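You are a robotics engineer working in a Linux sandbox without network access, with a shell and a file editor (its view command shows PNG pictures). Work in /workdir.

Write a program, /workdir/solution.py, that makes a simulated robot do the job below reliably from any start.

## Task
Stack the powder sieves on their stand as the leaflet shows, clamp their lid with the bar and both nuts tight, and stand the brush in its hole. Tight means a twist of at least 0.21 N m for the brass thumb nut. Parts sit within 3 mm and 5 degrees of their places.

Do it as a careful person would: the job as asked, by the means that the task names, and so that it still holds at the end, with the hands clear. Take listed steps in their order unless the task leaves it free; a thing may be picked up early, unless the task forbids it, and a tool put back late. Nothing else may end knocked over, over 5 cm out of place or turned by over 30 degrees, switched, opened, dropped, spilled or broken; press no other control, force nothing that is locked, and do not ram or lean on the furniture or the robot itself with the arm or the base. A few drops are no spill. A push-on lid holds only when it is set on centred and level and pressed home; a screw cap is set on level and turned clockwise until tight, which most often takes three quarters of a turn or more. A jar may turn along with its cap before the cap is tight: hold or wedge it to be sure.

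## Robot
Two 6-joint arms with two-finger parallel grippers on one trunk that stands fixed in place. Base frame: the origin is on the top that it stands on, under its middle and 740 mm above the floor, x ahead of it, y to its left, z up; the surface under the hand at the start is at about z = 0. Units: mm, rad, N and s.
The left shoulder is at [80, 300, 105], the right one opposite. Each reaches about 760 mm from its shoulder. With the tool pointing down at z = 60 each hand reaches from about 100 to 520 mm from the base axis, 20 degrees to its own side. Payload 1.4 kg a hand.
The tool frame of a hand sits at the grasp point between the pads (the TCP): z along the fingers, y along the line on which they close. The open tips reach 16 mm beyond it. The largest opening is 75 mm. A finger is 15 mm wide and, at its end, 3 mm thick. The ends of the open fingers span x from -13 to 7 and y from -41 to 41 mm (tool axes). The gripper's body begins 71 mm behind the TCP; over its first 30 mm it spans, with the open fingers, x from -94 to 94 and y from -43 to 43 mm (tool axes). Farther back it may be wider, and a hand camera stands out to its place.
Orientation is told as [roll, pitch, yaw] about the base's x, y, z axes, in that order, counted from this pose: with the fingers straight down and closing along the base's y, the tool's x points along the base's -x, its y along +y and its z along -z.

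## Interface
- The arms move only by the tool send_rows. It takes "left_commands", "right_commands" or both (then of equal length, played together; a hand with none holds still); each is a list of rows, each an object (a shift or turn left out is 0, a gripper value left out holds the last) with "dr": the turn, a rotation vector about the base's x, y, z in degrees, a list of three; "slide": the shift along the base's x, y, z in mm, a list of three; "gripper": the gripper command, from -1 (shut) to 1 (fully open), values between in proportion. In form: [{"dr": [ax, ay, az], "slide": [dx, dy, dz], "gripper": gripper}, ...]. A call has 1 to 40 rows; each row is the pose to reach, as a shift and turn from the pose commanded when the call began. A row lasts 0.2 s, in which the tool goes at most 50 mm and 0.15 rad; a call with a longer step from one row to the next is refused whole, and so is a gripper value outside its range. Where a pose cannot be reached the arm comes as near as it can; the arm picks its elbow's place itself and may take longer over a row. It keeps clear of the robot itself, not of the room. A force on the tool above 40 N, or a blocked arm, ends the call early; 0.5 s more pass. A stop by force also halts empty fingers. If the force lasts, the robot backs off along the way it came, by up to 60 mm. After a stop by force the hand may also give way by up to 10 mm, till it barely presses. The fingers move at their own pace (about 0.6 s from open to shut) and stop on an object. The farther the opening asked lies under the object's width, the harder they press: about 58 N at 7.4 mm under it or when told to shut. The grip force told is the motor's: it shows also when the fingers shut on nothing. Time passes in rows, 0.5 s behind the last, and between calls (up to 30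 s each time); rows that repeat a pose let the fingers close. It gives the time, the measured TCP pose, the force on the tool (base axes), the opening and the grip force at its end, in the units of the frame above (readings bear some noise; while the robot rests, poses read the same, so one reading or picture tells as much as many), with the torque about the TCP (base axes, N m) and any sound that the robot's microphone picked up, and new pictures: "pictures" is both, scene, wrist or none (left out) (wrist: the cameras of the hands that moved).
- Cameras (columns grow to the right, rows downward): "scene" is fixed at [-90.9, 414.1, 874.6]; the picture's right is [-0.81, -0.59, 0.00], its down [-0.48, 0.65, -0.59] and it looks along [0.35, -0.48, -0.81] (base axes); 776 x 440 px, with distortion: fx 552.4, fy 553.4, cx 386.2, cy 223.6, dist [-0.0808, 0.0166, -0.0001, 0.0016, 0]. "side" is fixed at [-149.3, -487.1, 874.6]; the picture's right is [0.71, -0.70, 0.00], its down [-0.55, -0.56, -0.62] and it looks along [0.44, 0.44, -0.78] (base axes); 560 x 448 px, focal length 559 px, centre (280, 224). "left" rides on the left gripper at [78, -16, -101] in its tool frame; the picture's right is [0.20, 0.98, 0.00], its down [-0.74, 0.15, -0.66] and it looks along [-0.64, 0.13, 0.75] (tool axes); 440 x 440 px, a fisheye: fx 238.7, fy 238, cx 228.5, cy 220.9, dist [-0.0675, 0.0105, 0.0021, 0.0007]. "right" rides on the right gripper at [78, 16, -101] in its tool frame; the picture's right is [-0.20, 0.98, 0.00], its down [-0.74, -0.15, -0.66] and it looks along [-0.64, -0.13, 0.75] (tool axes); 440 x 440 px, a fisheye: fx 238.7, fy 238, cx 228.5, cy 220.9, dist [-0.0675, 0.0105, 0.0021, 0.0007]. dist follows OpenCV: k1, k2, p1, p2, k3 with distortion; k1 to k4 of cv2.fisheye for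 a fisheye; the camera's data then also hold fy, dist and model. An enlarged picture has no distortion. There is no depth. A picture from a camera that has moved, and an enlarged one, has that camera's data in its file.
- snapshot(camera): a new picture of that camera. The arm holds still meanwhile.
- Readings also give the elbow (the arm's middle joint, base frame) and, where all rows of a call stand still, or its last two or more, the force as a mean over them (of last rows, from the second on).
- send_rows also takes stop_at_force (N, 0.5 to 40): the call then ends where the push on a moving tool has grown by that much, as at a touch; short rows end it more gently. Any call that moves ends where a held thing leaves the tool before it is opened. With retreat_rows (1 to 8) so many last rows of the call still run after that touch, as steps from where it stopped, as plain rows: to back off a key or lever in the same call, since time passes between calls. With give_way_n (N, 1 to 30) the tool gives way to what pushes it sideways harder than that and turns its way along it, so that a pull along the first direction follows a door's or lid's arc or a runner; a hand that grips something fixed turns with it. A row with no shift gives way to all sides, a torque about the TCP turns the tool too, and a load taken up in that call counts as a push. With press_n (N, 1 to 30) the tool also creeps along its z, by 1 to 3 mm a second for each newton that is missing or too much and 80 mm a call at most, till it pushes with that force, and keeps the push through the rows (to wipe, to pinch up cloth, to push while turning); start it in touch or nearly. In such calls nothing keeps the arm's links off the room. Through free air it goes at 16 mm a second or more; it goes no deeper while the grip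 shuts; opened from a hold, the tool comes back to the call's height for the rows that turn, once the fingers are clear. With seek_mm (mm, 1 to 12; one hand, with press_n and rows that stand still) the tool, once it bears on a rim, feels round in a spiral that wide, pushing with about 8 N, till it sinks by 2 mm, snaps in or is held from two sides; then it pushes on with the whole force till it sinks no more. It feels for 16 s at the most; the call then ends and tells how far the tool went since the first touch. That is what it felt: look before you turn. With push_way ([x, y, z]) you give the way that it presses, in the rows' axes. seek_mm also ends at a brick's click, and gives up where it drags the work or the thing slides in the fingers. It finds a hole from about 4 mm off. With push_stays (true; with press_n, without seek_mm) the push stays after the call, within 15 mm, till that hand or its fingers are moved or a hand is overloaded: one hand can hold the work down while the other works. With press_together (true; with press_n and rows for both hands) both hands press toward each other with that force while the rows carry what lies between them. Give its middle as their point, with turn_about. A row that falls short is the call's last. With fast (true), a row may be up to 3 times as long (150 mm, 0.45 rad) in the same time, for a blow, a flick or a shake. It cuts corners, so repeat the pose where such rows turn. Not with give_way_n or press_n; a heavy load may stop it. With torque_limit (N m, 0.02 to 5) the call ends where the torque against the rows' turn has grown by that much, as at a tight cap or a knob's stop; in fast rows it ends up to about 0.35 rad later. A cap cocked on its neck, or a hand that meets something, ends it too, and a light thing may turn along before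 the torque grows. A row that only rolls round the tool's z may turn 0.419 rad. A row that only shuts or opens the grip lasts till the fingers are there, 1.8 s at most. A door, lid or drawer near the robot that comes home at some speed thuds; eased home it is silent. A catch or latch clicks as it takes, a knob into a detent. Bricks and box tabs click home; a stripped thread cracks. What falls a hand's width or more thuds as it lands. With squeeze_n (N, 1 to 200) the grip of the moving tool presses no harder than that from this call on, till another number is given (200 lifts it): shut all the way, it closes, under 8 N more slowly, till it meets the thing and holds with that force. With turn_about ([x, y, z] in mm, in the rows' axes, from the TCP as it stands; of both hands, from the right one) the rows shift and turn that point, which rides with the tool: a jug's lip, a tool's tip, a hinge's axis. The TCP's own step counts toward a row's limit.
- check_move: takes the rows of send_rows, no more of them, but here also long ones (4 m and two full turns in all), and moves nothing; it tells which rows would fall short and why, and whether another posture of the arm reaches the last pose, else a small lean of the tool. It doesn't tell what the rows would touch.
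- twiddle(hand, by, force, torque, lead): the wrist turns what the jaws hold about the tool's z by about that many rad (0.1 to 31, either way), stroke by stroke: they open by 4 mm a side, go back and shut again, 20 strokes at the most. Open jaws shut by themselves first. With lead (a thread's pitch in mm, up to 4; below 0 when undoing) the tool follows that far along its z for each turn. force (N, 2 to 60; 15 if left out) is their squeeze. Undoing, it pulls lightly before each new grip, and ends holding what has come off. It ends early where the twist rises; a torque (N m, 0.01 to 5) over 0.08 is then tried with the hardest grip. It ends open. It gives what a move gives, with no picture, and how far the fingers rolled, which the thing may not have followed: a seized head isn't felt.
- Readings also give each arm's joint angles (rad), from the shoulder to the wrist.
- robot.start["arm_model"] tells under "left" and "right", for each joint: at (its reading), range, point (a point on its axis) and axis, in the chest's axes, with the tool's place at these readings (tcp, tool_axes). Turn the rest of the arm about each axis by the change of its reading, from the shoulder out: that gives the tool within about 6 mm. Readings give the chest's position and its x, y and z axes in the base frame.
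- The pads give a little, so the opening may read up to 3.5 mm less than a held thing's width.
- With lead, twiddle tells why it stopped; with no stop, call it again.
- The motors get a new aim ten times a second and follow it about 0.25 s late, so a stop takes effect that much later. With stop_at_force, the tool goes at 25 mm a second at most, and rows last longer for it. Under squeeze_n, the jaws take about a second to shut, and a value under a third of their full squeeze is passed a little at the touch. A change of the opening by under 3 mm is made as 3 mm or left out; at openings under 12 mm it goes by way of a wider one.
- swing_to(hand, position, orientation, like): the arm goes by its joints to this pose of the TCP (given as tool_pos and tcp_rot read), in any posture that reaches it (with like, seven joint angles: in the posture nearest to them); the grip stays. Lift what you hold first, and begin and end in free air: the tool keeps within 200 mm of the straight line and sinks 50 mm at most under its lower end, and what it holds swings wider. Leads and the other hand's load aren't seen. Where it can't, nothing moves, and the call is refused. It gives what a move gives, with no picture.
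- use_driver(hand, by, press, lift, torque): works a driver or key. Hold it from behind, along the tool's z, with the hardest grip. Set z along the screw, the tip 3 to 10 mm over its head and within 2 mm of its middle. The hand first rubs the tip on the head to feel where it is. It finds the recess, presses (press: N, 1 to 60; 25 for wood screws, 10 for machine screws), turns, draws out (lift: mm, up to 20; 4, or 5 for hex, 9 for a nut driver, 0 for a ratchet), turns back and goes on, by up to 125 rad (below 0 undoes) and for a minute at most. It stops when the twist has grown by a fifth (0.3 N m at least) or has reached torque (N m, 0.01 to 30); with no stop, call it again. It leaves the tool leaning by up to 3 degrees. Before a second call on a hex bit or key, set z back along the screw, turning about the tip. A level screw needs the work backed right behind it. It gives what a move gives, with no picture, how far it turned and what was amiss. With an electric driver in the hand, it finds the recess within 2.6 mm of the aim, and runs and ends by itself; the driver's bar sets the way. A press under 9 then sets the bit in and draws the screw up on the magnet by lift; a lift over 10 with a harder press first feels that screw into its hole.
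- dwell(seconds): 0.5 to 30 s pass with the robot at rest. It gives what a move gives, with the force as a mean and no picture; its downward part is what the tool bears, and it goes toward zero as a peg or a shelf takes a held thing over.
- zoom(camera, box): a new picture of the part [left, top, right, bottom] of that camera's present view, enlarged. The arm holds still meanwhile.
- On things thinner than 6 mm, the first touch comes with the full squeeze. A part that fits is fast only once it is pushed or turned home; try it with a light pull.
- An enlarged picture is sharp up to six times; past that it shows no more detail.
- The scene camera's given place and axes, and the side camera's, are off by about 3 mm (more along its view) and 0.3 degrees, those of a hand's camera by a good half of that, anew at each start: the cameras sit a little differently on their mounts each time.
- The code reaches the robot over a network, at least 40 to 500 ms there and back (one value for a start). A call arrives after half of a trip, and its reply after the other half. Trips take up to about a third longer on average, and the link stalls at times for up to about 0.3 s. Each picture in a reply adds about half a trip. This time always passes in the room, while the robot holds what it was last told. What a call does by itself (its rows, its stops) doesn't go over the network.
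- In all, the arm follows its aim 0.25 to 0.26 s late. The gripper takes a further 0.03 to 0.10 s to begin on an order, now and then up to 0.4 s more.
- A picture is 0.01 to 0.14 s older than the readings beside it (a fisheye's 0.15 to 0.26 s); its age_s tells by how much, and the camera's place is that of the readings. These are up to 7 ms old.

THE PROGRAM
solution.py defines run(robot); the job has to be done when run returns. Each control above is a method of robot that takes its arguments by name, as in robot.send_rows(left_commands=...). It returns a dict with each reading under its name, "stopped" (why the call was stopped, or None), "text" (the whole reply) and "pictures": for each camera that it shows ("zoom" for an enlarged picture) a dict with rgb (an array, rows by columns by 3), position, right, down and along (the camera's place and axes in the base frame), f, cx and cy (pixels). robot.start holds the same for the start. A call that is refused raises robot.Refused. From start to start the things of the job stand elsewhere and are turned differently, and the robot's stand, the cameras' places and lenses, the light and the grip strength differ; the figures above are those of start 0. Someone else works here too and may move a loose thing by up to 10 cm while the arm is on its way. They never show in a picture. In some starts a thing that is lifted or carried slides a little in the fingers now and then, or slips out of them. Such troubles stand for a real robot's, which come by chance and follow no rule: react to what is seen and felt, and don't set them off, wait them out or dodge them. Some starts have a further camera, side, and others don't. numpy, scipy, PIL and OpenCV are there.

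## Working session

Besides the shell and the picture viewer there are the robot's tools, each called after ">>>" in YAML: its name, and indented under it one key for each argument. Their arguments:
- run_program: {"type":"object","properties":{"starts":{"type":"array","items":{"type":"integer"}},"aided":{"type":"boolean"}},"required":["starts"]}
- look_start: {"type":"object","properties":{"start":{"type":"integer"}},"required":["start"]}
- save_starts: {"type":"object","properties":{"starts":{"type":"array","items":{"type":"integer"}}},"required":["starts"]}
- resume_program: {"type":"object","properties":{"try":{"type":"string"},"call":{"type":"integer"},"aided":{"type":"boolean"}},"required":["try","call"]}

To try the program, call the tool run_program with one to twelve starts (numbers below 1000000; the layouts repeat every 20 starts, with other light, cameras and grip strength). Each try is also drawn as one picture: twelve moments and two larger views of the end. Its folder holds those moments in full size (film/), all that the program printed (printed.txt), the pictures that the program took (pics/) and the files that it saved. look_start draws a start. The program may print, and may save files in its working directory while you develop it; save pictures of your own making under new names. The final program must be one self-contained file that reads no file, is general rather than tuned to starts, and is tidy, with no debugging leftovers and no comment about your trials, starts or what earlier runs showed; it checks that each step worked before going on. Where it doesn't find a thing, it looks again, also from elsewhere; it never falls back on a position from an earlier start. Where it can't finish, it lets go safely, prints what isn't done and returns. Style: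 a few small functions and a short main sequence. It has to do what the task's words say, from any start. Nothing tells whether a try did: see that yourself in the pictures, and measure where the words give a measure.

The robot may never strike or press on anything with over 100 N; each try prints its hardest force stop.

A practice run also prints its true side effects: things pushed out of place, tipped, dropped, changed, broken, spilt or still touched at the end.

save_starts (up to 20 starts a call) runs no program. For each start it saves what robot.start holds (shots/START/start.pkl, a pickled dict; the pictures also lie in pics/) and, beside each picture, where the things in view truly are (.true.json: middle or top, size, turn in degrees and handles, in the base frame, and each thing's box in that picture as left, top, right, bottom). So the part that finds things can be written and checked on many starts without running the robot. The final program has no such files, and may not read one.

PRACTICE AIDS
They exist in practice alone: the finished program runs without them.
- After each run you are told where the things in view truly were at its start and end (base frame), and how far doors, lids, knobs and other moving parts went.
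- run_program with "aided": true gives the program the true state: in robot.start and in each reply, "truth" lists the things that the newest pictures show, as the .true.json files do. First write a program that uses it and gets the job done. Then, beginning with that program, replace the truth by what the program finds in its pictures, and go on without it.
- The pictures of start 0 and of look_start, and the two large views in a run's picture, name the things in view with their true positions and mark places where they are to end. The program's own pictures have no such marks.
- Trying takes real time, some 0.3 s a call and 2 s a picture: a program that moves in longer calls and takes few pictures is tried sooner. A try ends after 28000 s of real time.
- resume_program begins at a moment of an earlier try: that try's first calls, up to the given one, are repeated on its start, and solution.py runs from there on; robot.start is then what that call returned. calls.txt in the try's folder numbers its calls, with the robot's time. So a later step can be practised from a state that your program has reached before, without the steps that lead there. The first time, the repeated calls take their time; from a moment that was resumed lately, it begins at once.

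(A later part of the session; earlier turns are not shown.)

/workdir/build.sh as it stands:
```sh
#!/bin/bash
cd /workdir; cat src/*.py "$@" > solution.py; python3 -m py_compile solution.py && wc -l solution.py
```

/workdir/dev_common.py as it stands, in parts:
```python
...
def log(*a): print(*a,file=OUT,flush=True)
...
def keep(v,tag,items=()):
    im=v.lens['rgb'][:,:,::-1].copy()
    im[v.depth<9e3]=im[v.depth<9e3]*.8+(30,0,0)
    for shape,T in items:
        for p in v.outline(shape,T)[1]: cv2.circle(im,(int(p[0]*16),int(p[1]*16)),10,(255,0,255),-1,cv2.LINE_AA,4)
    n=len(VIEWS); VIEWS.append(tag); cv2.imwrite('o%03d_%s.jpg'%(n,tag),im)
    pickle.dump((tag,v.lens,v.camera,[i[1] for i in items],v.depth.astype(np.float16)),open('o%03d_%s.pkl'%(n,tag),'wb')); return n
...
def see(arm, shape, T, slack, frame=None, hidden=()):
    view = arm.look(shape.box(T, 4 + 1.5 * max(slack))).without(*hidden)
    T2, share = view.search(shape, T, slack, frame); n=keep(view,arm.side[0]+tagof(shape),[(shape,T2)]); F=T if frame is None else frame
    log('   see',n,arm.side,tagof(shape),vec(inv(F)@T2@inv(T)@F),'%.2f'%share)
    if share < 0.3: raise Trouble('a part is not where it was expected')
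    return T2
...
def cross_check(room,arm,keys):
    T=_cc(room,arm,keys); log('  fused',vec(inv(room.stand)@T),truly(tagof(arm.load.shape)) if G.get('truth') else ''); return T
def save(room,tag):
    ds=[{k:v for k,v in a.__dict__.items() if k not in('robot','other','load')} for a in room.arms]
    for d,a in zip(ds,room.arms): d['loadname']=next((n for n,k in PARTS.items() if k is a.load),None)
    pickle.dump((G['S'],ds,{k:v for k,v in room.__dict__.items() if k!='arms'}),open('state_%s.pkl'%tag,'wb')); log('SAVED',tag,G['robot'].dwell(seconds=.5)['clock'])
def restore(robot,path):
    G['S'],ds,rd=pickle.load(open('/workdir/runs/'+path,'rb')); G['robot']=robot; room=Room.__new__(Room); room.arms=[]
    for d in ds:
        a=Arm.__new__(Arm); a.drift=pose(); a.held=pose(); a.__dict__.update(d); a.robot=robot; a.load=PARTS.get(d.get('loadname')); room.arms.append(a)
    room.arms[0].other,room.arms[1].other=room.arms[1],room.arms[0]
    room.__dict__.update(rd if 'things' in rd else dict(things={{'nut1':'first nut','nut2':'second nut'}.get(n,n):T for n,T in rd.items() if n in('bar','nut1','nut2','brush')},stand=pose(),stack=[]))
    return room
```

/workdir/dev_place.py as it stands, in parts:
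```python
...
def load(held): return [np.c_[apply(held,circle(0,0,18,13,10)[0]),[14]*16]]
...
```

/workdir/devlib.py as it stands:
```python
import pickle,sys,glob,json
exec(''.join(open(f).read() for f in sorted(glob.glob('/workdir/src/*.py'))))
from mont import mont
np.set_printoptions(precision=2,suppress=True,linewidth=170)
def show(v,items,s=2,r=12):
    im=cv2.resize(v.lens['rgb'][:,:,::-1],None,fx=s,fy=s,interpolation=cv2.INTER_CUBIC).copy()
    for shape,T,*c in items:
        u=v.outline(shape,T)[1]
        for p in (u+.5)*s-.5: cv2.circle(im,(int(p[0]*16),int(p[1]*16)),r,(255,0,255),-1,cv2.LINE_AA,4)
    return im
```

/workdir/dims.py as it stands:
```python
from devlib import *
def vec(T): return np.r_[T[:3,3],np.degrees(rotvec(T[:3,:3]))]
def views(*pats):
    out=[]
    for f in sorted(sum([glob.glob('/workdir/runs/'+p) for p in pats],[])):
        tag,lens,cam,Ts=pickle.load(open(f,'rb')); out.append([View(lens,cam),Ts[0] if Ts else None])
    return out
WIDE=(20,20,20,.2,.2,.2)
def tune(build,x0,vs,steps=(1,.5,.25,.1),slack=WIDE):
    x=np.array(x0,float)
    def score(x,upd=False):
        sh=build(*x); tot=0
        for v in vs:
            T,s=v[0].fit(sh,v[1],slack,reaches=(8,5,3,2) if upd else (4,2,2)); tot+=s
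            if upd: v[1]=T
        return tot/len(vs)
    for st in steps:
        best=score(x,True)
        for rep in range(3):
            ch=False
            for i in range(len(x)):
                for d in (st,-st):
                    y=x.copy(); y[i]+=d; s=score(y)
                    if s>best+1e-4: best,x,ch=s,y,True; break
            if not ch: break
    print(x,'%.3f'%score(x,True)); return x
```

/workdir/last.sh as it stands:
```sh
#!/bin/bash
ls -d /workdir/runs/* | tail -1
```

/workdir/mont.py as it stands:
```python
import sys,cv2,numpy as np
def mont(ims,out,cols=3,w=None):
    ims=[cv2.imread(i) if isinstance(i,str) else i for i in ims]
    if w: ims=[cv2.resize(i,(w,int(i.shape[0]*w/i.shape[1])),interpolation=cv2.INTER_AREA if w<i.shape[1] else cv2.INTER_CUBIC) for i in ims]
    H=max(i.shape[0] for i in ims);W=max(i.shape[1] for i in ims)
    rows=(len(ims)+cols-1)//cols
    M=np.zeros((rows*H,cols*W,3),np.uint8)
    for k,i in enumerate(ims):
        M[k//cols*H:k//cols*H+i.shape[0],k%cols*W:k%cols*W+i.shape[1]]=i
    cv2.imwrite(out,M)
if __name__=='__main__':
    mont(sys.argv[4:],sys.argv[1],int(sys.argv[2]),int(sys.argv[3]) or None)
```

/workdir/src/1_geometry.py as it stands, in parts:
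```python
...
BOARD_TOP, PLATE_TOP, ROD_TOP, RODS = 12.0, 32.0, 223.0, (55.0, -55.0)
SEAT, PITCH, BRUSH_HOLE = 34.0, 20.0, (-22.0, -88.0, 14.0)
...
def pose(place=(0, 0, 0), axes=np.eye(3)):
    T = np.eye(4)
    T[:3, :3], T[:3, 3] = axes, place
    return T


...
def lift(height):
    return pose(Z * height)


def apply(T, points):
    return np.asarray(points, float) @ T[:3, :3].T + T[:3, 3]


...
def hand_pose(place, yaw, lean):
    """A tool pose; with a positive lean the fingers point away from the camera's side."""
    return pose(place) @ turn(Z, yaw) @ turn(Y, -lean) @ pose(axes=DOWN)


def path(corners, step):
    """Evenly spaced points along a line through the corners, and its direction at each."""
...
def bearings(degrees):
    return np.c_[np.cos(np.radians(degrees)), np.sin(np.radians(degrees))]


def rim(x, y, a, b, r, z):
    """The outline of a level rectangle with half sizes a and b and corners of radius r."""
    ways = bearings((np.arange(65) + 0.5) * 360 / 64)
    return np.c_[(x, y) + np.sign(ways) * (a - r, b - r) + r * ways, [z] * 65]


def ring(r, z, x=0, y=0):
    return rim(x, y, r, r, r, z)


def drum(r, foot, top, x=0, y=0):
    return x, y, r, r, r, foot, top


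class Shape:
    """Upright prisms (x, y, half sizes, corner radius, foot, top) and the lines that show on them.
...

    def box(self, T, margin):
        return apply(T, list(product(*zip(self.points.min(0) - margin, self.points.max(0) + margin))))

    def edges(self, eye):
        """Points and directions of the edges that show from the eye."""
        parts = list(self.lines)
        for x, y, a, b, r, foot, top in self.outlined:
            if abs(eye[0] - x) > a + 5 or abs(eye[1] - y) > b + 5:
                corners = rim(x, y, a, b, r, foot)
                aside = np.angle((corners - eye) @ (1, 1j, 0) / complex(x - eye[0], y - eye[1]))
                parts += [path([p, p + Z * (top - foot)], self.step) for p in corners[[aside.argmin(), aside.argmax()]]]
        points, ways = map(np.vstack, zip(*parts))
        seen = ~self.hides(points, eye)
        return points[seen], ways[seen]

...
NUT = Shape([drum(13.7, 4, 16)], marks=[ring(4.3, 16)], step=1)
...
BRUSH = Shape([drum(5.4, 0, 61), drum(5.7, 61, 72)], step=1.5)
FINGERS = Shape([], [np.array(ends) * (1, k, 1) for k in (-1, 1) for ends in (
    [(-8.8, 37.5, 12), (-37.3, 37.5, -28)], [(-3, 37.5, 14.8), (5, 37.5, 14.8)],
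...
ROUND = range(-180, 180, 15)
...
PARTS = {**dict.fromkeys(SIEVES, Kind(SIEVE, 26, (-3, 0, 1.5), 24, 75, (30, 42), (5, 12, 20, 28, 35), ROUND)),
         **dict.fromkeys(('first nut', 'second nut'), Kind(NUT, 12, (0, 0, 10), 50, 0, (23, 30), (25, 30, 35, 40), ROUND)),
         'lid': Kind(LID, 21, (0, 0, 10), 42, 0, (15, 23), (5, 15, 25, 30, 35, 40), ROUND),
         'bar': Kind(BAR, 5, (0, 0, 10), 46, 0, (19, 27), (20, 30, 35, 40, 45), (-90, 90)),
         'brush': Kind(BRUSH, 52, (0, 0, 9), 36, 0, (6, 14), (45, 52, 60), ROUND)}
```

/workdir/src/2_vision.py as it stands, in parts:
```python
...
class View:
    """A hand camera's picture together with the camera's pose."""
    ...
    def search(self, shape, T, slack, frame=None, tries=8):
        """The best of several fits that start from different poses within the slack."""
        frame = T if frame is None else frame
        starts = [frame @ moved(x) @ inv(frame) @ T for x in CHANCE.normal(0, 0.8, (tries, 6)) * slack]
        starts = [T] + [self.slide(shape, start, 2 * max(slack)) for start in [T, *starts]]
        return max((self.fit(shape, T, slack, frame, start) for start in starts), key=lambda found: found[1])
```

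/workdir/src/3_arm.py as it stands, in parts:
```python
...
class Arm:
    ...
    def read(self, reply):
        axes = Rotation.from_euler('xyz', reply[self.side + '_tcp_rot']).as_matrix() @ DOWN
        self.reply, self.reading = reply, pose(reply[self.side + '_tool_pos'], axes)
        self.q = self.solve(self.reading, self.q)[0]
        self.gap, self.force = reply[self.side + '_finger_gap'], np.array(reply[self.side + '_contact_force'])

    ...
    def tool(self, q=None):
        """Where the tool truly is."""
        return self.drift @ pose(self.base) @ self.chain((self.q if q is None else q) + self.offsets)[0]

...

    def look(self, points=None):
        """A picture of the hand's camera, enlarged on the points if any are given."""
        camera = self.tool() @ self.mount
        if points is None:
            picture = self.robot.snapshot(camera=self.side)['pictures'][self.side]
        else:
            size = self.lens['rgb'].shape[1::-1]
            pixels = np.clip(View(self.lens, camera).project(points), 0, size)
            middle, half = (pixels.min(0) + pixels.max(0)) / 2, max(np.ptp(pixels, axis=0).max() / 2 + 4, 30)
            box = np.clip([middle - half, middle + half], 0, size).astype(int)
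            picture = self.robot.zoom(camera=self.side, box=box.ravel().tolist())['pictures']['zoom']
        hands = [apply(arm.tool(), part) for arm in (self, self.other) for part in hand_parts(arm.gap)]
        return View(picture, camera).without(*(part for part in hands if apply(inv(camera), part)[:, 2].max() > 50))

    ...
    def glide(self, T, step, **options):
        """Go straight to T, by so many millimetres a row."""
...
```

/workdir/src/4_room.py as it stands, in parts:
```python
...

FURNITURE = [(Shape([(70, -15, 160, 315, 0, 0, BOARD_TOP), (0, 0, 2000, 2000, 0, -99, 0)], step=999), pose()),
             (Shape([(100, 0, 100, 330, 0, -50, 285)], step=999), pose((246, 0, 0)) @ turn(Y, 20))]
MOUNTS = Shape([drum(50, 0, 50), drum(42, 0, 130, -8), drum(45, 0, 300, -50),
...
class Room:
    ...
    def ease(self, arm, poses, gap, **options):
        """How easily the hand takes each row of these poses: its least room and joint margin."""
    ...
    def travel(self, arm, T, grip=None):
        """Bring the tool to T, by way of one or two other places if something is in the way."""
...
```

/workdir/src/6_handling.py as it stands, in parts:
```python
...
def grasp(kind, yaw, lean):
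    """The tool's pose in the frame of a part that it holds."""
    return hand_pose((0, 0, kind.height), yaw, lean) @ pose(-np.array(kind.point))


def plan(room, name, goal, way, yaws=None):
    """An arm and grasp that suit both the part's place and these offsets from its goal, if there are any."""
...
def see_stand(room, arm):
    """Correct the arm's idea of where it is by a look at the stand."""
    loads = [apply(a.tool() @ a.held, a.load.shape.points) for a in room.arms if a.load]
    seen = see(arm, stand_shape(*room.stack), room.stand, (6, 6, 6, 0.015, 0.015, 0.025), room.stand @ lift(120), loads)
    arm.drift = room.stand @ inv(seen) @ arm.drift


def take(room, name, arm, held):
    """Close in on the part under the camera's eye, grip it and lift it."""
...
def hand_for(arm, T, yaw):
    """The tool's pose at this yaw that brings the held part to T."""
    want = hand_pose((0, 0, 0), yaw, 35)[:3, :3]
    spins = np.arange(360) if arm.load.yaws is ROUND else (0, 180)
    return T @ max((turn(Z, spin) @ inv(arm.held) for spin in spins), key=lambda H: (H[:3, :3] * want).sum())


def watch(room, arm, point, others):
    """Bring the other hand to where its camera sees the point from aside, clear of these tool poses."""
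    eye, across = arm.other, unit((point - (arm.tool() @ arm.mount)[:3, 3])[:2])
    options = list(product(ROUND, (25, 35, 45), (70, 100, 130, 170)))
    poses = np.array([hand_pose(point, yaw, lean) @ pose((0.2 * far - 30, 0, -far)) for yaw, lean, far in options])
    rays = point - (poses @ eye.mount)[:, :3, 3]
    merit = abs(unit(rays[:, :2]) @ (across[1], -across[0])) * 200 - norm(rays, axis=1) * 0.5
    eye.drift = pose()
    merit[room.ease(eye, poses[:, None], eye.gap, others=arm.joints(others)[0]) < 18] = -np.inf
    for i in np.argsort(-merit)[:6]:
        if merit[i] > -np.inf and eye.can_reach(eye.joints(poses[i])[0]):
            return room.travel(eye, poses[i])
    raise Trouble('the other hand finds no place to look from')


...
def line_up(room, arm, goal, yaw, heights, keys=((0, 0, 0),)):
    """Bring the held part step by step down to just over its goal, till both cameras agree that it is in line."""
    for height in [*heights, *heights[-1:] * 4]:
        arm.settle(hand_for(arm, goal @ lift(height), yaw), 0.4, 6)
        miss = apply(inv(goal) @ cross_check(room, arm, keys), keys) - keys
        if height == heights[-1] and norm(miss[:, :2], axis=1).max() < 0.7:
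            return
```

View /tmp/m.png

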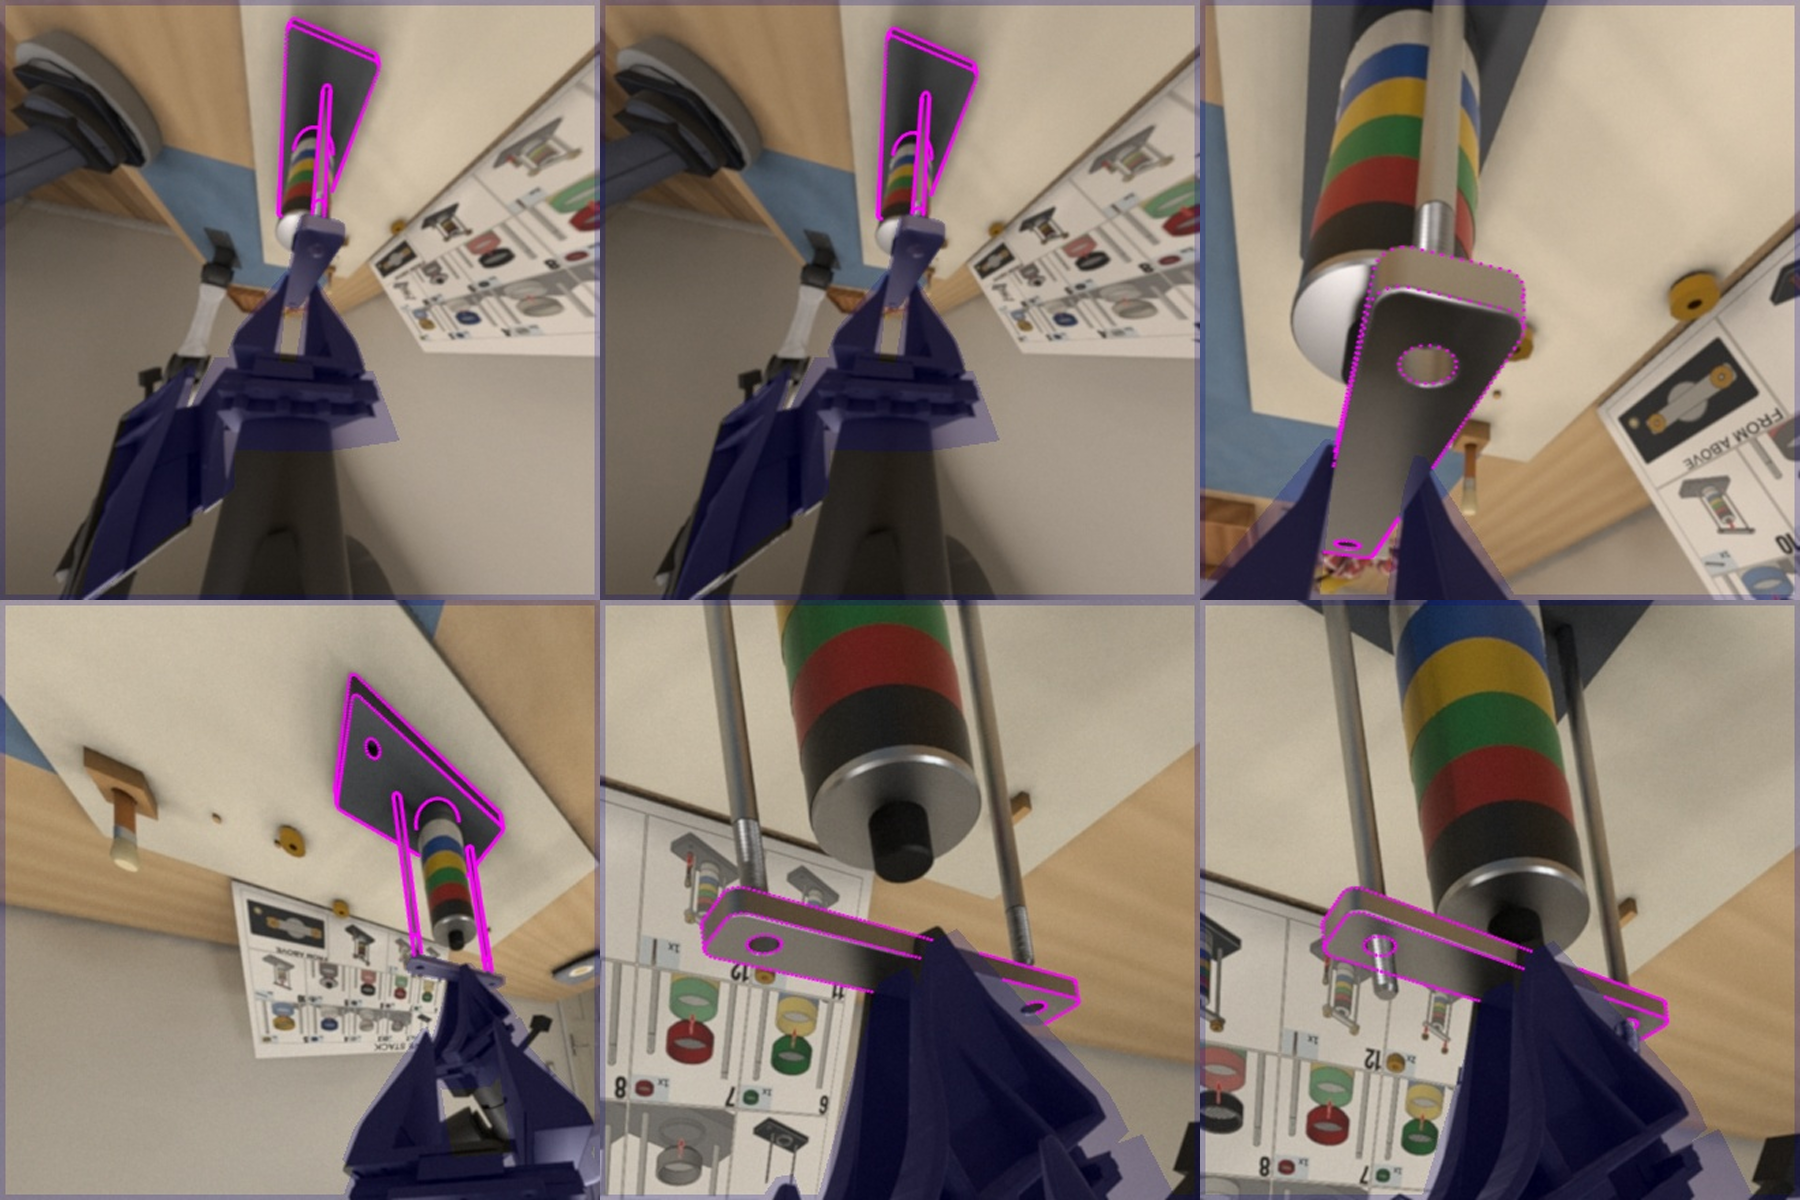

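```bash
cd /workdir && python3 - <<'E'
s=open('src/3_arm.py').read()
s=s.replace('''    def look(self, points=None):
        """A picture of the hand's camera, enlarged on the points if any are given."""''','''    def look(self, points=None, margin=0):
        """A picture of the hand's camera, enlarged on the points and a margin round them if any are given."""''')
s=s.replace('''            middle, half = (pixels.min(0) + pixels.max(0)) / 2, max(np.ptp(pixels, axis=0).max() / 2 + 4, 30)
''','''            margin *= self.lens['f'] / norm(points - camera[:3, 3], axis=1).mean()
            middle, half = (pixels.min(0) + pixels.max(0)) / 2, max(np.ptp(pixels, axis=0).max() / 2 + margin, 30)
''')
open('src/3_arm.py','w').write(s)
g=open('src/1_geometry.py').read()
a=g.index('    def box(');b=g.index('    def edges(')
open('src/1_geometry.py','w').write(g[:a]+g[b:])
for f in('src/6_handling.py','dev_common.py'):
    s=open(f).read().replace("arm.look(shape.box(T, 4 + 1.5 * max(slack)))","arm.look(apply(T, shape.points), 6 + 2 * max(slack))"); open(f,'w').write(s)
E
grep -n dwell runs/020_start2/calls.txt | tail -1
cat > /tmp/w/yaw.py <<'E'
import sys,os; sys.path.insert(0,'/workdir'); os.chdir('/tmp/w')
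from devlib import *
exec(open('/workdir/dev_common.py').read())
room=restore(None,'020_start2/state_bar.pkl'); room.things={}
b0=[a.base.copy() for a in room.arms]; print(b0)
for sx,sy in((280,25),(230,-75),(280,-75),(230,125),(280,125),(230,25)):
  for a in room.arms: a.base=np.array([-sx,-sy,0.]); a.offsets*=0
  for y in(55,-55):
    for a in room.arms:
        out=[]
        for lean in(20,25,30,35,40,50,60):
            ys=np.arange(-180,180,5); P=np.array([[pose((0,y,z))@grasp(PARTS['first nut'],w,lean) for z in(208,226)] for w in ys])
            e=room.ease(a,P,45,skip=['stand']); ok=ys[e>8]
            out.append('%d:%s'%(lean,(int(ok.min()),int(ok.max())) if len(ok) else '-'))
        print(sx,sy,y,a.side[0],*out)
E
python3 /tmp/w/yaw.py
```

```text
604:604 629.6 s dwell
[array([-274.33,  -26.52,   -2.75]), array([-287.14,  -23.68,   -0.03])]
280 25 55 l 20:- 25:(-80, -10) 30:(-90, 0) 35:(-95, 5) 40:(-100, 10) 50:(-100, 10) 60:(-105, 15)
280 25 55 r 20:- 25:- 30:(40, 80) 35:(20, 100) 40:(15, 105) 50:(5, 115) 60:(0, 120)
280 25 -55 l 20:- 25:(-70, -45) 30:(-90, -20) 35:(-100, -10) 40:(-110, -5) 50:(-115, 0) 60:(-120, 5)
280 25 -55 r 20:- 25:(20, 80) 30:(10, 95) 35:(0, 100) 40:(-5, 105) 50:(-10, 110) 60:(-10, 110)
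230 -75 55 l 20:- 25:(-90, -35) 30:(-105, -20) 35:(-110, -15) 40:(-115, -10) 50:(-120, -5) 60:(-125, 0)
230 -75 55 r 20:- 25:(25, 90) 30:(15, 100) 35:(10, 110) 40:(5, 110) 50:(0, 115) 60:(0, 120)
230 -75 -55 l 20:- 25:- 30:- 35:(-100, -40) 40:(-110, -25) 50:(-125, -15) 60:(-130, -10)
230 -75 -55 r 20:- 25:(20, 70) 30:(5, 85) 35:(0, 90) 40:(0, 90) 50:(-5, 95) 60:(-5, 95)
280 -75 55 l 20:- 25:(-70, -40) 30:(-95, -20) 35:(-100, -10) 40:(-110, -5) 50:(-115, 5) 60:(-115, 5)
280 -75 55 r 20:- 25:(25, 80) 30:(10, 95) 35:(5, 100) 40:(0, 105) 50:(-5, 110) 60:(-10, 115)
280 -75 -55 l 20:- 25:- 30:- 35:(-80, -45) 40:(-100, -25) 50:(-115, -10) 60:(-120, -5)
280 -75 -55 r 20:- 25:(5, 70) 30:(-5, 80) 35:(-10, 85) 40:(-15, 90) 50:(-15, 90) 60:(-15, 90)
230 125 55 l 20:- 25:(-50, -20) 30:(-65, -5) 35:(-70, 0) 40:(-75, 5) 50:(-75, 5) 60:(-75, 5)
230 125 55 r 20:- 25:- 30:- 35:- 40:(50, 90) 50:(25, 115) 60:(15, 125)
230 125 -55 l 20:- 25:(-85, -20) 30:(-95, -10) 35:(-100, -5) 40:(-105, 0) 50:(-110, 0) 60:(-110, 0)
230 125 -55 r 20:- 25:- 30:(30, 100) 35:(20, 110) 40:(15, 115) 50:(5, 125) 60:(5, 125)
280 125 55 l 20:- 25:(-55, 0) 30:(-70, 10) 35:(-75, 15) 40:(-75, 20) 50:(-80, 20) 60:(-80, 20)
280 125 55 r 20:- 25:- 30:- 35:- 40:- 50:(25, 105) 60:(15, 115)
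280 125 -55 l 20:- 25:(-80, -15) 30:(-90, -5) 35:(-95, 5) 40:(-100, 5) 50:(-105, 10) 60:(-105, 10)
280 125 -55 r 20:- 25:- 30:(35, 85) 35:(20, 100) 40:(10, 105) 50:(0, 115) 60:(0, 120)
230 25 55 l 20:- 25:(-85, -20) 30:(-95, -10) 35:(-100, -5) 40:(-105, 0) 50:(-105, 0) 60:(-105, 0)
230 25 55 r 20:- 25:- 30:(35, 95) 35:(25, 110) 40:(15, 115) 50:(10, 125) 60:(5, 130)
230 25 -55 l 20:- 25:(-85, -40) 30:(-105, -25) 35:(-110, -15) 40:(-115, -10) 50:(-120, -5) 60:(-125, 0)
230 25 -55 r 20:- 25:(25, 90) 30:(15, 100) 35:(10, 110) 40:(5, 110) 50:(0, 115) 60:(0, 115)
```

```bash
cd /workdir && cat > dev_exp.py <<'E'

def peek(room,a,goal,tag):
    v=a.other.look(apply(goal@lift(8),NUT.points),22); keep(v,tag)
def run(robot):
    room=restore(robot,'020_start2/state_bar.pkl'); G['truth']=1
    goal=pose((0,55,208)); name='first nut'; a=room.arms[0]
    both=room.arms; room.arms=[a]; p=plan(room,name,goal,[(0,0,35),(0,0,0)],[-15]); room.arms=both
    a,g,yaw=p; take(room,name,a,g)
    room.travel(a,hand_for(a,goal@lift(35),yaw)); see_stand(room,a)
    watch(room,a,apply(goal,(0,0,15)),[hand_for(a,goal@lift(h),y) for h in(0,30) for y in(0,-45,-85)])
    line_up(room,a,goal,yaw,(24,18)); peek(room,a,goal,'hover'); save(room,'hover')
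    for h in(15,12,9,6):
        r=a.glide(hand_for(a,goal@lift(h),yaw),1,stop_at_force=10); log('down',h,r,a.force,(a.tool()@a.held)[:3,3]); T=cross_check(room,a,[(0,0,0)]); peek(room,a,goal,'down')
        if r or T[2,3]>208+h+1.5: break
    save(room,'down')
E
./build.sh dev_common.py dev_exp.py
```

```text
777 solution.py
```

>>> resume_program:
  try: "020_start2"
  call: 604
  aided: true

```text
start 2: the program crashed; ended at 664 s after 29 calls; force stops 0; side effects: ss nut0 is still touched; picture: runs/021_start2/film.png
truly, at the start (base frame, mm): steel sieve pan middle [208.0, -171.0, 25.0], turned 29.0 degrees; white powder sieve middle [155.0, 148.0, 13.0], turned 101.0 degrees; blue powder sieve middle [335.0, -288.0, 25.0], turned -66.0 degrees; yellow powder sieve middle [361.0, 337.0, 21.0], turned -82.0 degrees; green powder sieve middle [340.0, -160.0, 25.0], turned -90.0 degrees; red powder sieve middle [230.0, 269.0, 25.0], turned 81.0 degrees; black powder sieve middle [441.0, 20.0, 25.0], turned 86.0 degrees; sieve lid middle [181.0, -320.0, 20.0], turned -70.0 degrees; clamp bar middle [420.0, 220.0, 28.0], turned -90.0 degrees; sieve brush middle [420.0, -258.0, 61.0], turned -90.0 degrees; brass thumb nut middle [402.0, -124.0, 20.0], turned 89.0 degrees; brass thumb nut middle [493.0, -53.0, 20.0], turned -63.0 degrees; cream work board middle [350.0, 10.0, 17.0], turned -90.0 degrees; sieve stand middle [280.0, 10.0, 117.0], turned -90.0 degrees; divider middle [315.0, -600.0, 34.0], turned 0.0 degrees; slotted block middle [315.0, -600.0, 10.0], turned 0.0 degrees
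truly, at the end (base frame, mm): steel sieve pan middle [280.0, 25.0, 47.0], turned 44.0 degrees; white powder sieve middle [280.0, 25.0, 67.0], turned 121.0 degrees; blue powder sieve middle [281.0, 25.0, 87.0], turned -29.0 degrees; yellow powder sieve middle [280.0, 25.0, 107.0], turned -145.0 degrees; green powder sieve middle [280.0, 25.0, 127.0], turned -74.0 degrees; red powder sieve middle [279.0, 25.0, 147.0], turned 34.0 degrees; black powder sieve middle [278.0, 25.0, 167.0], turned 118.0 degrees; sieve lid middle [278.0, 26.0, 187.0], turned -11.0 degrees; clamp bar middle [280.0, 25.0, 204.0], turned -90.0 degrees; sieve brush middle [420.0, -258.0, 61.0], turned -90.0 degrees; brass thumb nut middle [276.0, 79.0, 254.0], turned 141.0 degrees; brass thumb nut middle [493.0, -53.0, 20.0], turned -63.0 degrees; sieve stand middle [280.0, 10.0, 117.0], turned -90.0 degrees; cream work board middle [350.0, 10.0, 17.0], turned -90.0 degrees; divider middle [315.0, -600.0, 34.0], turned 0.0 degrees; slotted block middle [315.0, -600.0, 10.0], turned 0.0 degrees
Traceback (most recent call last):
  File "solution.py", line 772, in run
    watch(room,a,apply(goal,(0,0,15)),[hand_for(a,goal@lift(h),y) for h in(0,30) for y in(0,-45,-85)])
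    ~~~~~^^^^^^^^^^^^^^^^^^^^^^^^^^^^^^^^^^^^^^^^^^^^^^^^^^^^^^^^^^^^^^^^^^^^^^^^^^^^^^^^^^^^^^^^^^^^^
  File "solution.py", line 673, in watch
    raise Trouble('the other hand finds no place to look from')
<run_path>.Trouble: the other hand finds no place to look from
```

```bash
cd $(/workdir/last.sh) && pwd && cut -c1-200 log.txt; cat printed.txt | tail; python3 ../../mont.py /tmp/m.png 4 440 $(ls o*.jpg | tail -12)
```

```text
/workdir/runs/021_start2
   see 0 left nut [-0.39 -4.51 -2.36 -0.87 -0.44  0.19] 0.59
   see 1 left nut [-1.39 -1.58  3.4   0.3  -0.24 -0.48] 0.53
   see 2 left nut [ 3.63  0.61  1.01  0.   -0.84 -0.15] 0.59
   see 3 left stand [ 3.91  2.48 -0.74  0.56 -0.27  0.39] 0.72
  File "<frozen runpy>", line 203, in _run_module_as_main
  File "<frozen runpy>", line 88, in _run_code
  File "solution.py", line 772, in run
    watch(room,a,apply(goal,(0,0,15)),[hand_for(a,goal@lift(h),y) for h in(0,30) for y in(0,-45,-85)])
    ~~~~~^^^^^^^^^^^^^^^^^^^^^^^^^^^^^^^^^^^^^^^^^^^^^^^^^^^^^^^^^^^^^^^^^^^^^^^^^^^^^^^^^^^^^^^^^^^^^
  File "solution.py", line 673, in watch
    raise Trouble('the other hand finds no place to look from')
<run_path>.Trouble: the other hand finds no place to look from
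```

View /tmp/m.png

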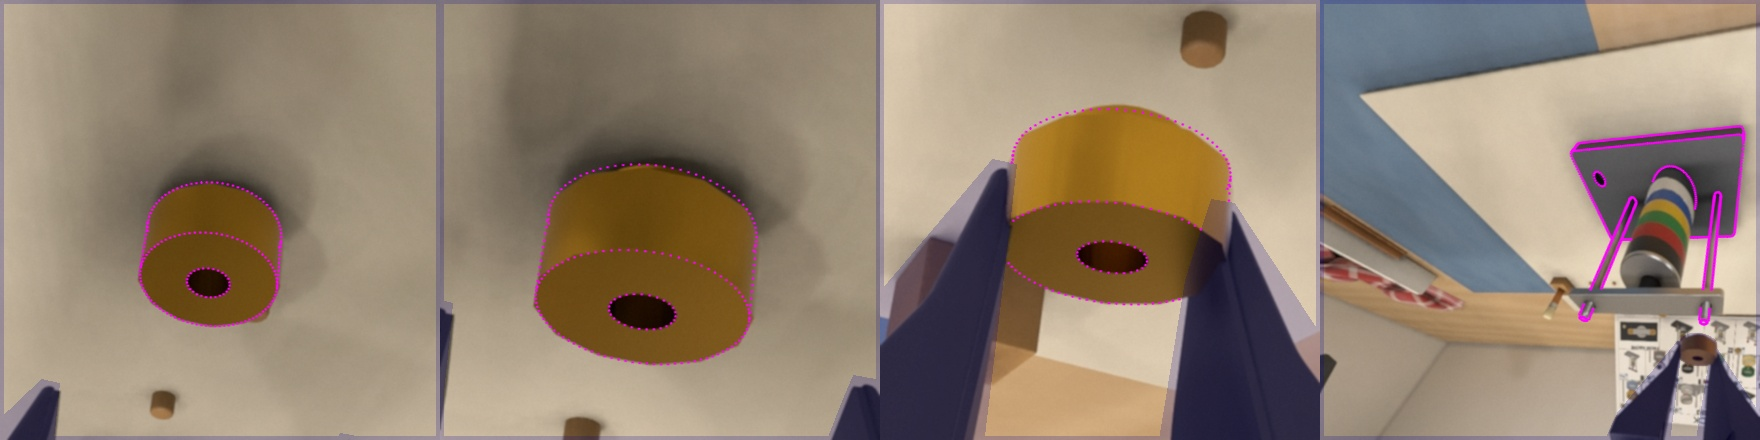

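```bash
cd /workdir && python3 - <<'E'
s=open('src/6_handling.py').read()
a=s.index("    options = list(product(ROUND, (25");b=s.index("    rays = point")
s=s[:a]+'''    poses = np.array([hand_pose(point, yaw, lean) @ pose(far * np.array([0.41, 0, -0.91]) - eye.mount[:3, 3])
                      for yaw, lean, far in product(ROUND, (25, 35, 45), (190, 240, 290, 350))])
'''+s[b:]
s=s.replace("* 200 - norm(rays, axis=1) * 0.5","* 200 - norm(rays, axis=1) * 0.25")
open('src/6_handling.py','w').write(s)
E
cat > /tmp/w/nut.py <<'E'
import sys,time; sys.path.insert(0,'/workdir')
from dims import *
vs=[]
for f in sorted(glob.glob('/workdir/runs/021_start2/o*nut.pkl')+glob.glob('/workdir/runs/019_start2/o*nut1.pkl')+glob.glob('/workdir/runs/013_start2/o*nut1.pkl')):
    p=pickle.load(open(f,'rb')); v=View(p[1],p[2])
    if len(p)>4: v.depth=np.float32(p[4])
    vs.append([v,p[3][0]])
def N(r,z,c,zc,b): return Shape([drum(r,z,16),drum(c,zc,z)],[ring(r,z),ring(r,16),ring(c,zc),ring(b,16)],step=1)
x=tune(N,[13.7,5,10.5,0,4.3],vs,(.5,.25,.1),slack=(5,5,5,.02,.02,.02))
mont([show(v[0],[(N(*x),v[1])],1,8) for v in vs],'/tmp/m.png',5)
E
python3 /tmp/w/nut.py
```

```text
[13.95  4.5   9.75  1.    4.3 ] 0.659
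```

View /tmp/m.png

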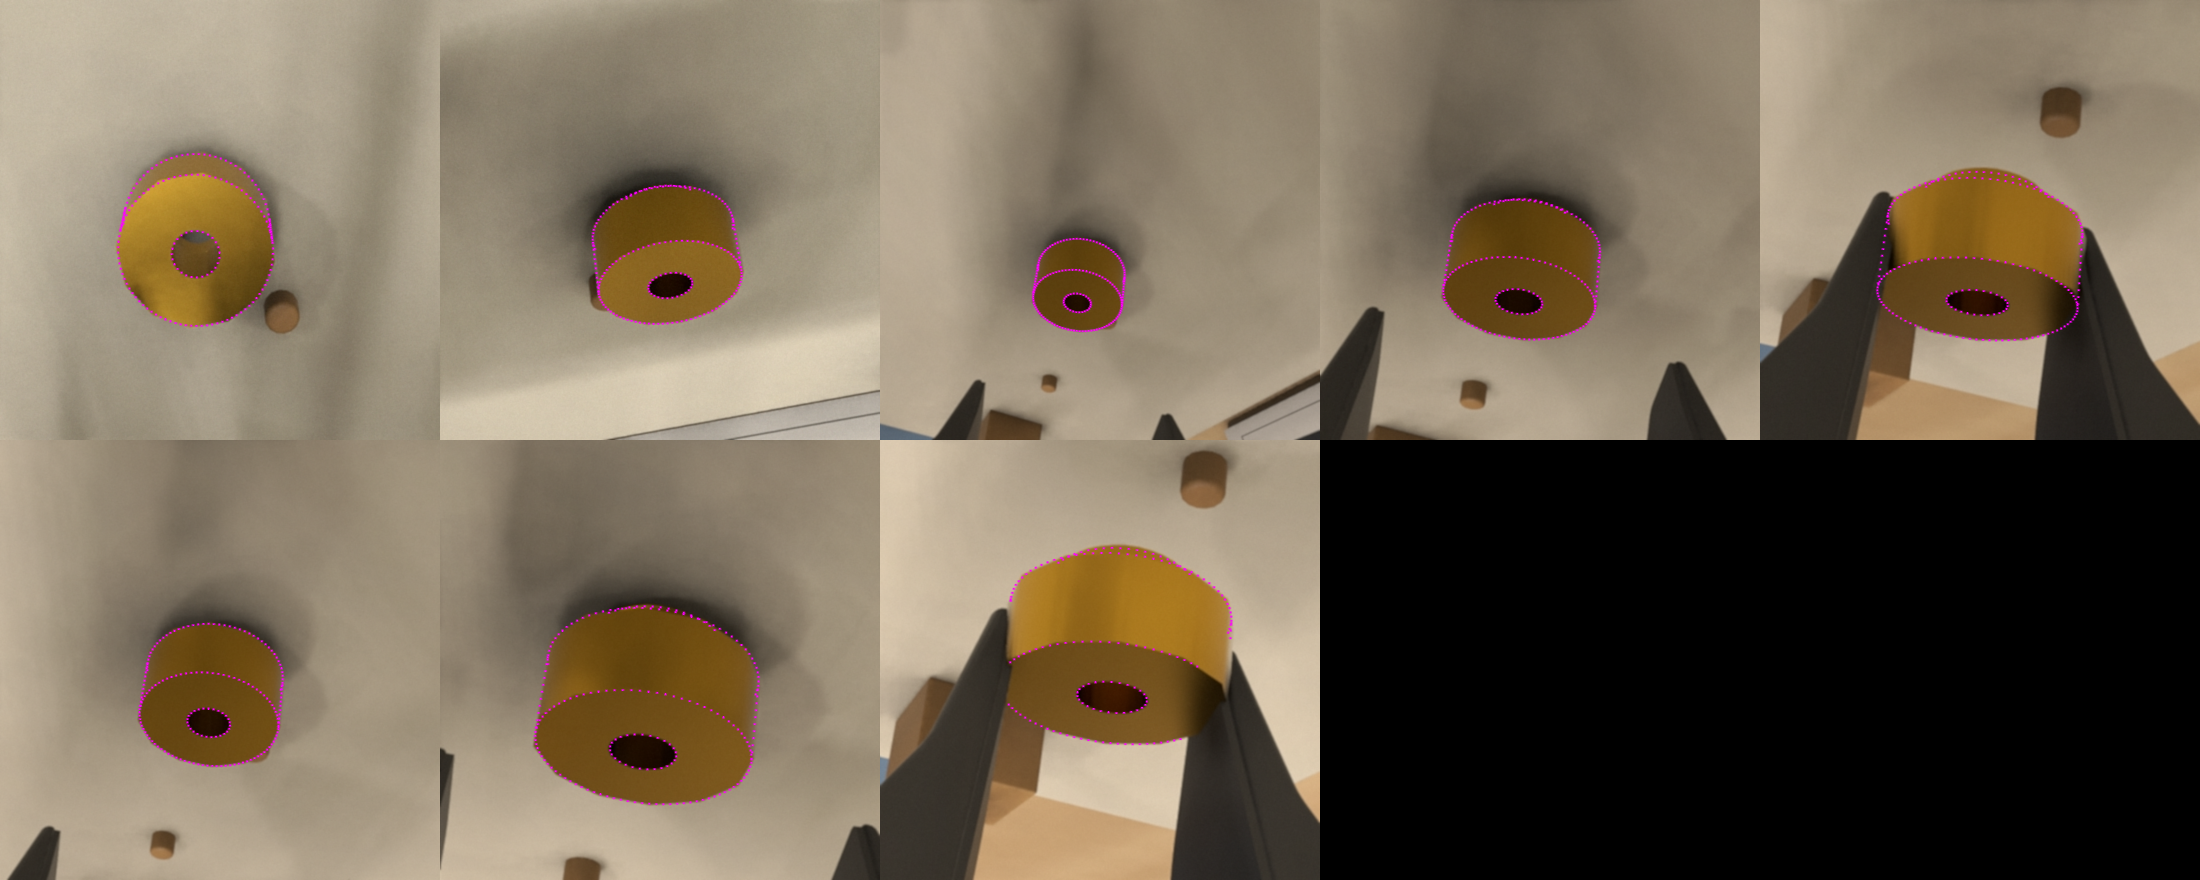

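```bash
cd /workdir && python3 - <<'E'
g=open('src/1_geometry.py').read()
head=g[:g.index('def rim(')]
new='''class Prism(namedtuple('Prism', 'x y a b r foot top sides', defaults=[64])):
    """An upright solid whose outline is a rectangle with half sizes a and b and corners of radius r."""

    def rim(self, z):
        ways = bearings((np.arange(self.sides + 1) + 0.5) * 360 / self.sides)
        corners = self[:2] + np.sign(ways) * (self.a - self.r, self.b - self.r) + self.r * ways
        return np.c_[corners, [z] * len(ways)]

    def flanks(self, eye):
        """The two upright lines that bound it as seen from the eye."""
        if abs(eye[0] - self.x) < self.a + 5 and abs(eye[1] - self.y) < self.b + 5:
            return []
        foot, top = self.rim(self.foot), self.rim(self.top)
        aside = np.angle((foot - eye) @ (1, 1j, 0) / complex(self.x - eye[0], self.y - eye[1]))
        return [(foot[i], top[i]) for i in (aside.argmin(), aside.argmax())]

    def hides(self, points, eye):
        x, y, a, b, r, foot, top, sides = self
        faces = np.vstack([np.pad(bearings(np.arange(0, 180, 15)), ((0, 0), (0, 1))), Z])
        half = np.r_[abs(faces[:-1]) @ (a - r, b - r, 0) + r * np.cos(np.pi / sides), (top - foot) / 2] - 0.3
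        rates = (eye - points) @ faces.T + 1e-9
        middle, spread = ((x, y, (foot + top) / 2) - points) @ faces.T / rates, half / abs(rates)
        return np.maximum((middle - spread).max(1), 0) < np.minimum((middle + spread).min(1), 1)

    def distance(self, points):
        def outside(u, v):
            return np.where((u > 0) & (v > 0), np.hypot(u, v), np.maximum(u, v))

        x, y, z = np.moveaxis(points, -1, 0)
        aside = outside(abs(x - self.x) - self.a + self.r, abs(y - self.y) - self.b + self.r) - self.r
        return outside(aside, np.maximum(self.foot - z, z - self.top))


def drum(r, foot, top, x=0, y=0, sides=64):
    return Prism(x, y, r, r, r, foot, top, sides)


def ring(r, z, x=0, y=0):
    return drum(r, z, z, x, y).rim(z)


class Shape:
    """Prisms and the lines that show on them. Blanks take up room and hide things, but are not looked for."""

    def __init__(self, solids, lines=(), blanks=(), step=2.0):
        self.outlined, self.solids, self.step = solids, [*solids, *blanks], step
        rims = [solid.rim(z) for solid in solids for z in (solid.foot, solid.top)]
        self.lines = [path(corners, step) for corners in [*rims, *lines]]
        self.points = np.vstack([points for points, _ in self.lines])

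    def edges(self, eye):
        """Points and directions of the edges that show from the eye."""
        flanks = [path(ends, self.step) for solid in self.outlined for ends in solid.flanks(eye)]
        points, ways = map(np.vstack, zip(*self.lines, *flanks))
        seen = ~np.any([solid.hides(points, eye) for solid in self.solids] + [np.zeros(len(points))], 0)
        return points[seen], ways[seen]

    def distance(self, points):
        return np.min([solid.distance(points) for solid in self.solids], 0)


@lru_cache
def stand_shape(*load):
    """The stand with these prisms on it."""
    rods = [drum(3.9, PLATE_TOP, ROD_TOP - 1.1, y=y) for y in RODS]
    lines = [ring(r, z, y=y) for y in RODS for r, z in ((3.9, 201), (2.8, ROD_TOP))]
    lines += [ring(6.3, PLATE_TOP, *BRUSH_HOLE[:2]), ring(28, PLATE_TOP)]
    lines += [] if load else [ring(28, 39.5), ring(25, 39.5)]
    return Shape([Prism(0, -15, 45, 95, 5, BOARD_TOP, PLATE_TOP), *rods], lines, [drum(28, PLATE_TOP, 39.5), *load])


SIEVE = Shape([drum(28, 6, 26)], [ring(25, 26)])
LID = Shape([drum(28, 6, 9.6)], [ring(10, 25)], [drum(10, 9, 25)])
NUT = Shape([drum(14, 5, 16, sides=12), drum(10, 0, 5.5)], [ring(4.3, 16)], step=1)
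BAR = Shape([Prism(0, 0, 70, 12, 5, 0.4, 7.9)], [ring(4.9, 7.9, x) for x in RODS], step=1.5)
BRUSH = Shape([drum(5.4, 0, 61), drum(5.7, 61, 72)], step=1.5)
'''
tail=g[g.index('FINGERS = '):]
tail=tail.replace("(20, 30, 35, 40, 45), (-90, 90))","(20, 30, 35, 40, 45), (0, 180))")
open('src/1_geometry.py','w').write(head+new+tail)
s=open('src/4_room.py').read()
s=s.replace("[(70, -15, 160, 315, 0, 0, BOARD_TOP), (0, 0, 2000, 2000, 0, -99, 0)]","[Prism(70, -15, 160, 315, 0, 0, BOARD_TOP), drum(2000, -99, 0)]").replace("[(100, 0, 100, 330, 0, -50, 285)]","[Prism(100, 0, 100, 330, 0, -50, 285)]")
open('src/4_room.py','w').write(s)
E
cat > /tmp/w/nut.py <<'E'
import sys,time; sys.path.insert(0,'/workdir')
from dims import *
vs=[]
for f in sorted(glob.glob('/workdir/runs/021_start2/o*nut.pkl')+glob.glob('/workdir/runs/019_start2/o*nut1.pkl')+glob.glob('/workdir/runs/013_start2/o*nut1.pkl')):
    p=pickle.load(open(f,'rb')); v=View(p[1],p[2])
    if len(p)>4: v.depth=np.float32(p[4])
    T,s=v.search(NUT,p[3][0],(3,3,3,.02,.02,.15)); print(vec(inv(p[3][0])@T),s); vs.append([v,T])
def N(z,c,zc,b): return Shape([drum(14,z,16,sides=12),drum(c,zc,z+.5)],[ring(b,16)],step=1)
x=tune(N,[5,10,0,4.3],vs,(.5,.25,.1),slack=(5,5,5,.02,.02,.1))
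mont([show(v[0],[(N(*x),v[1])],1,8) for v in vs[::2]+vs[-1:]],'/tmp/m.png',5)
E
python3 /tmp/w/nut.py
```

```text
[-0.17  0.93  2.09  0.4   0.59 13.82] 0.8123598886652842
[-0.94  0.09  0.57  0.08 -0.12 14.07] 0.6796928346519782
[-0.74  2.    1.53  0.31 -0.02 13.74] 0.683308833394849
[-1.07  2.94  1.71  0.22  0.48 14.01] 0.6387142672197528
[  0.59  -1.22  -0.55  -0.4    0.03 -13.03] 0.447741200277143
[-0.85  2.38  1.83  0.74 -0.   14.41] 0.6953363333671366
[ -0.7    1.84   1.06   0.38   0.21 -14.91] 0.645305103662949
[-0.92  2.24  1.11  0.53  0.15  6.66] 0.6255959876267198
[4.85 8.65 0.5  4.2 ] 0.747
```

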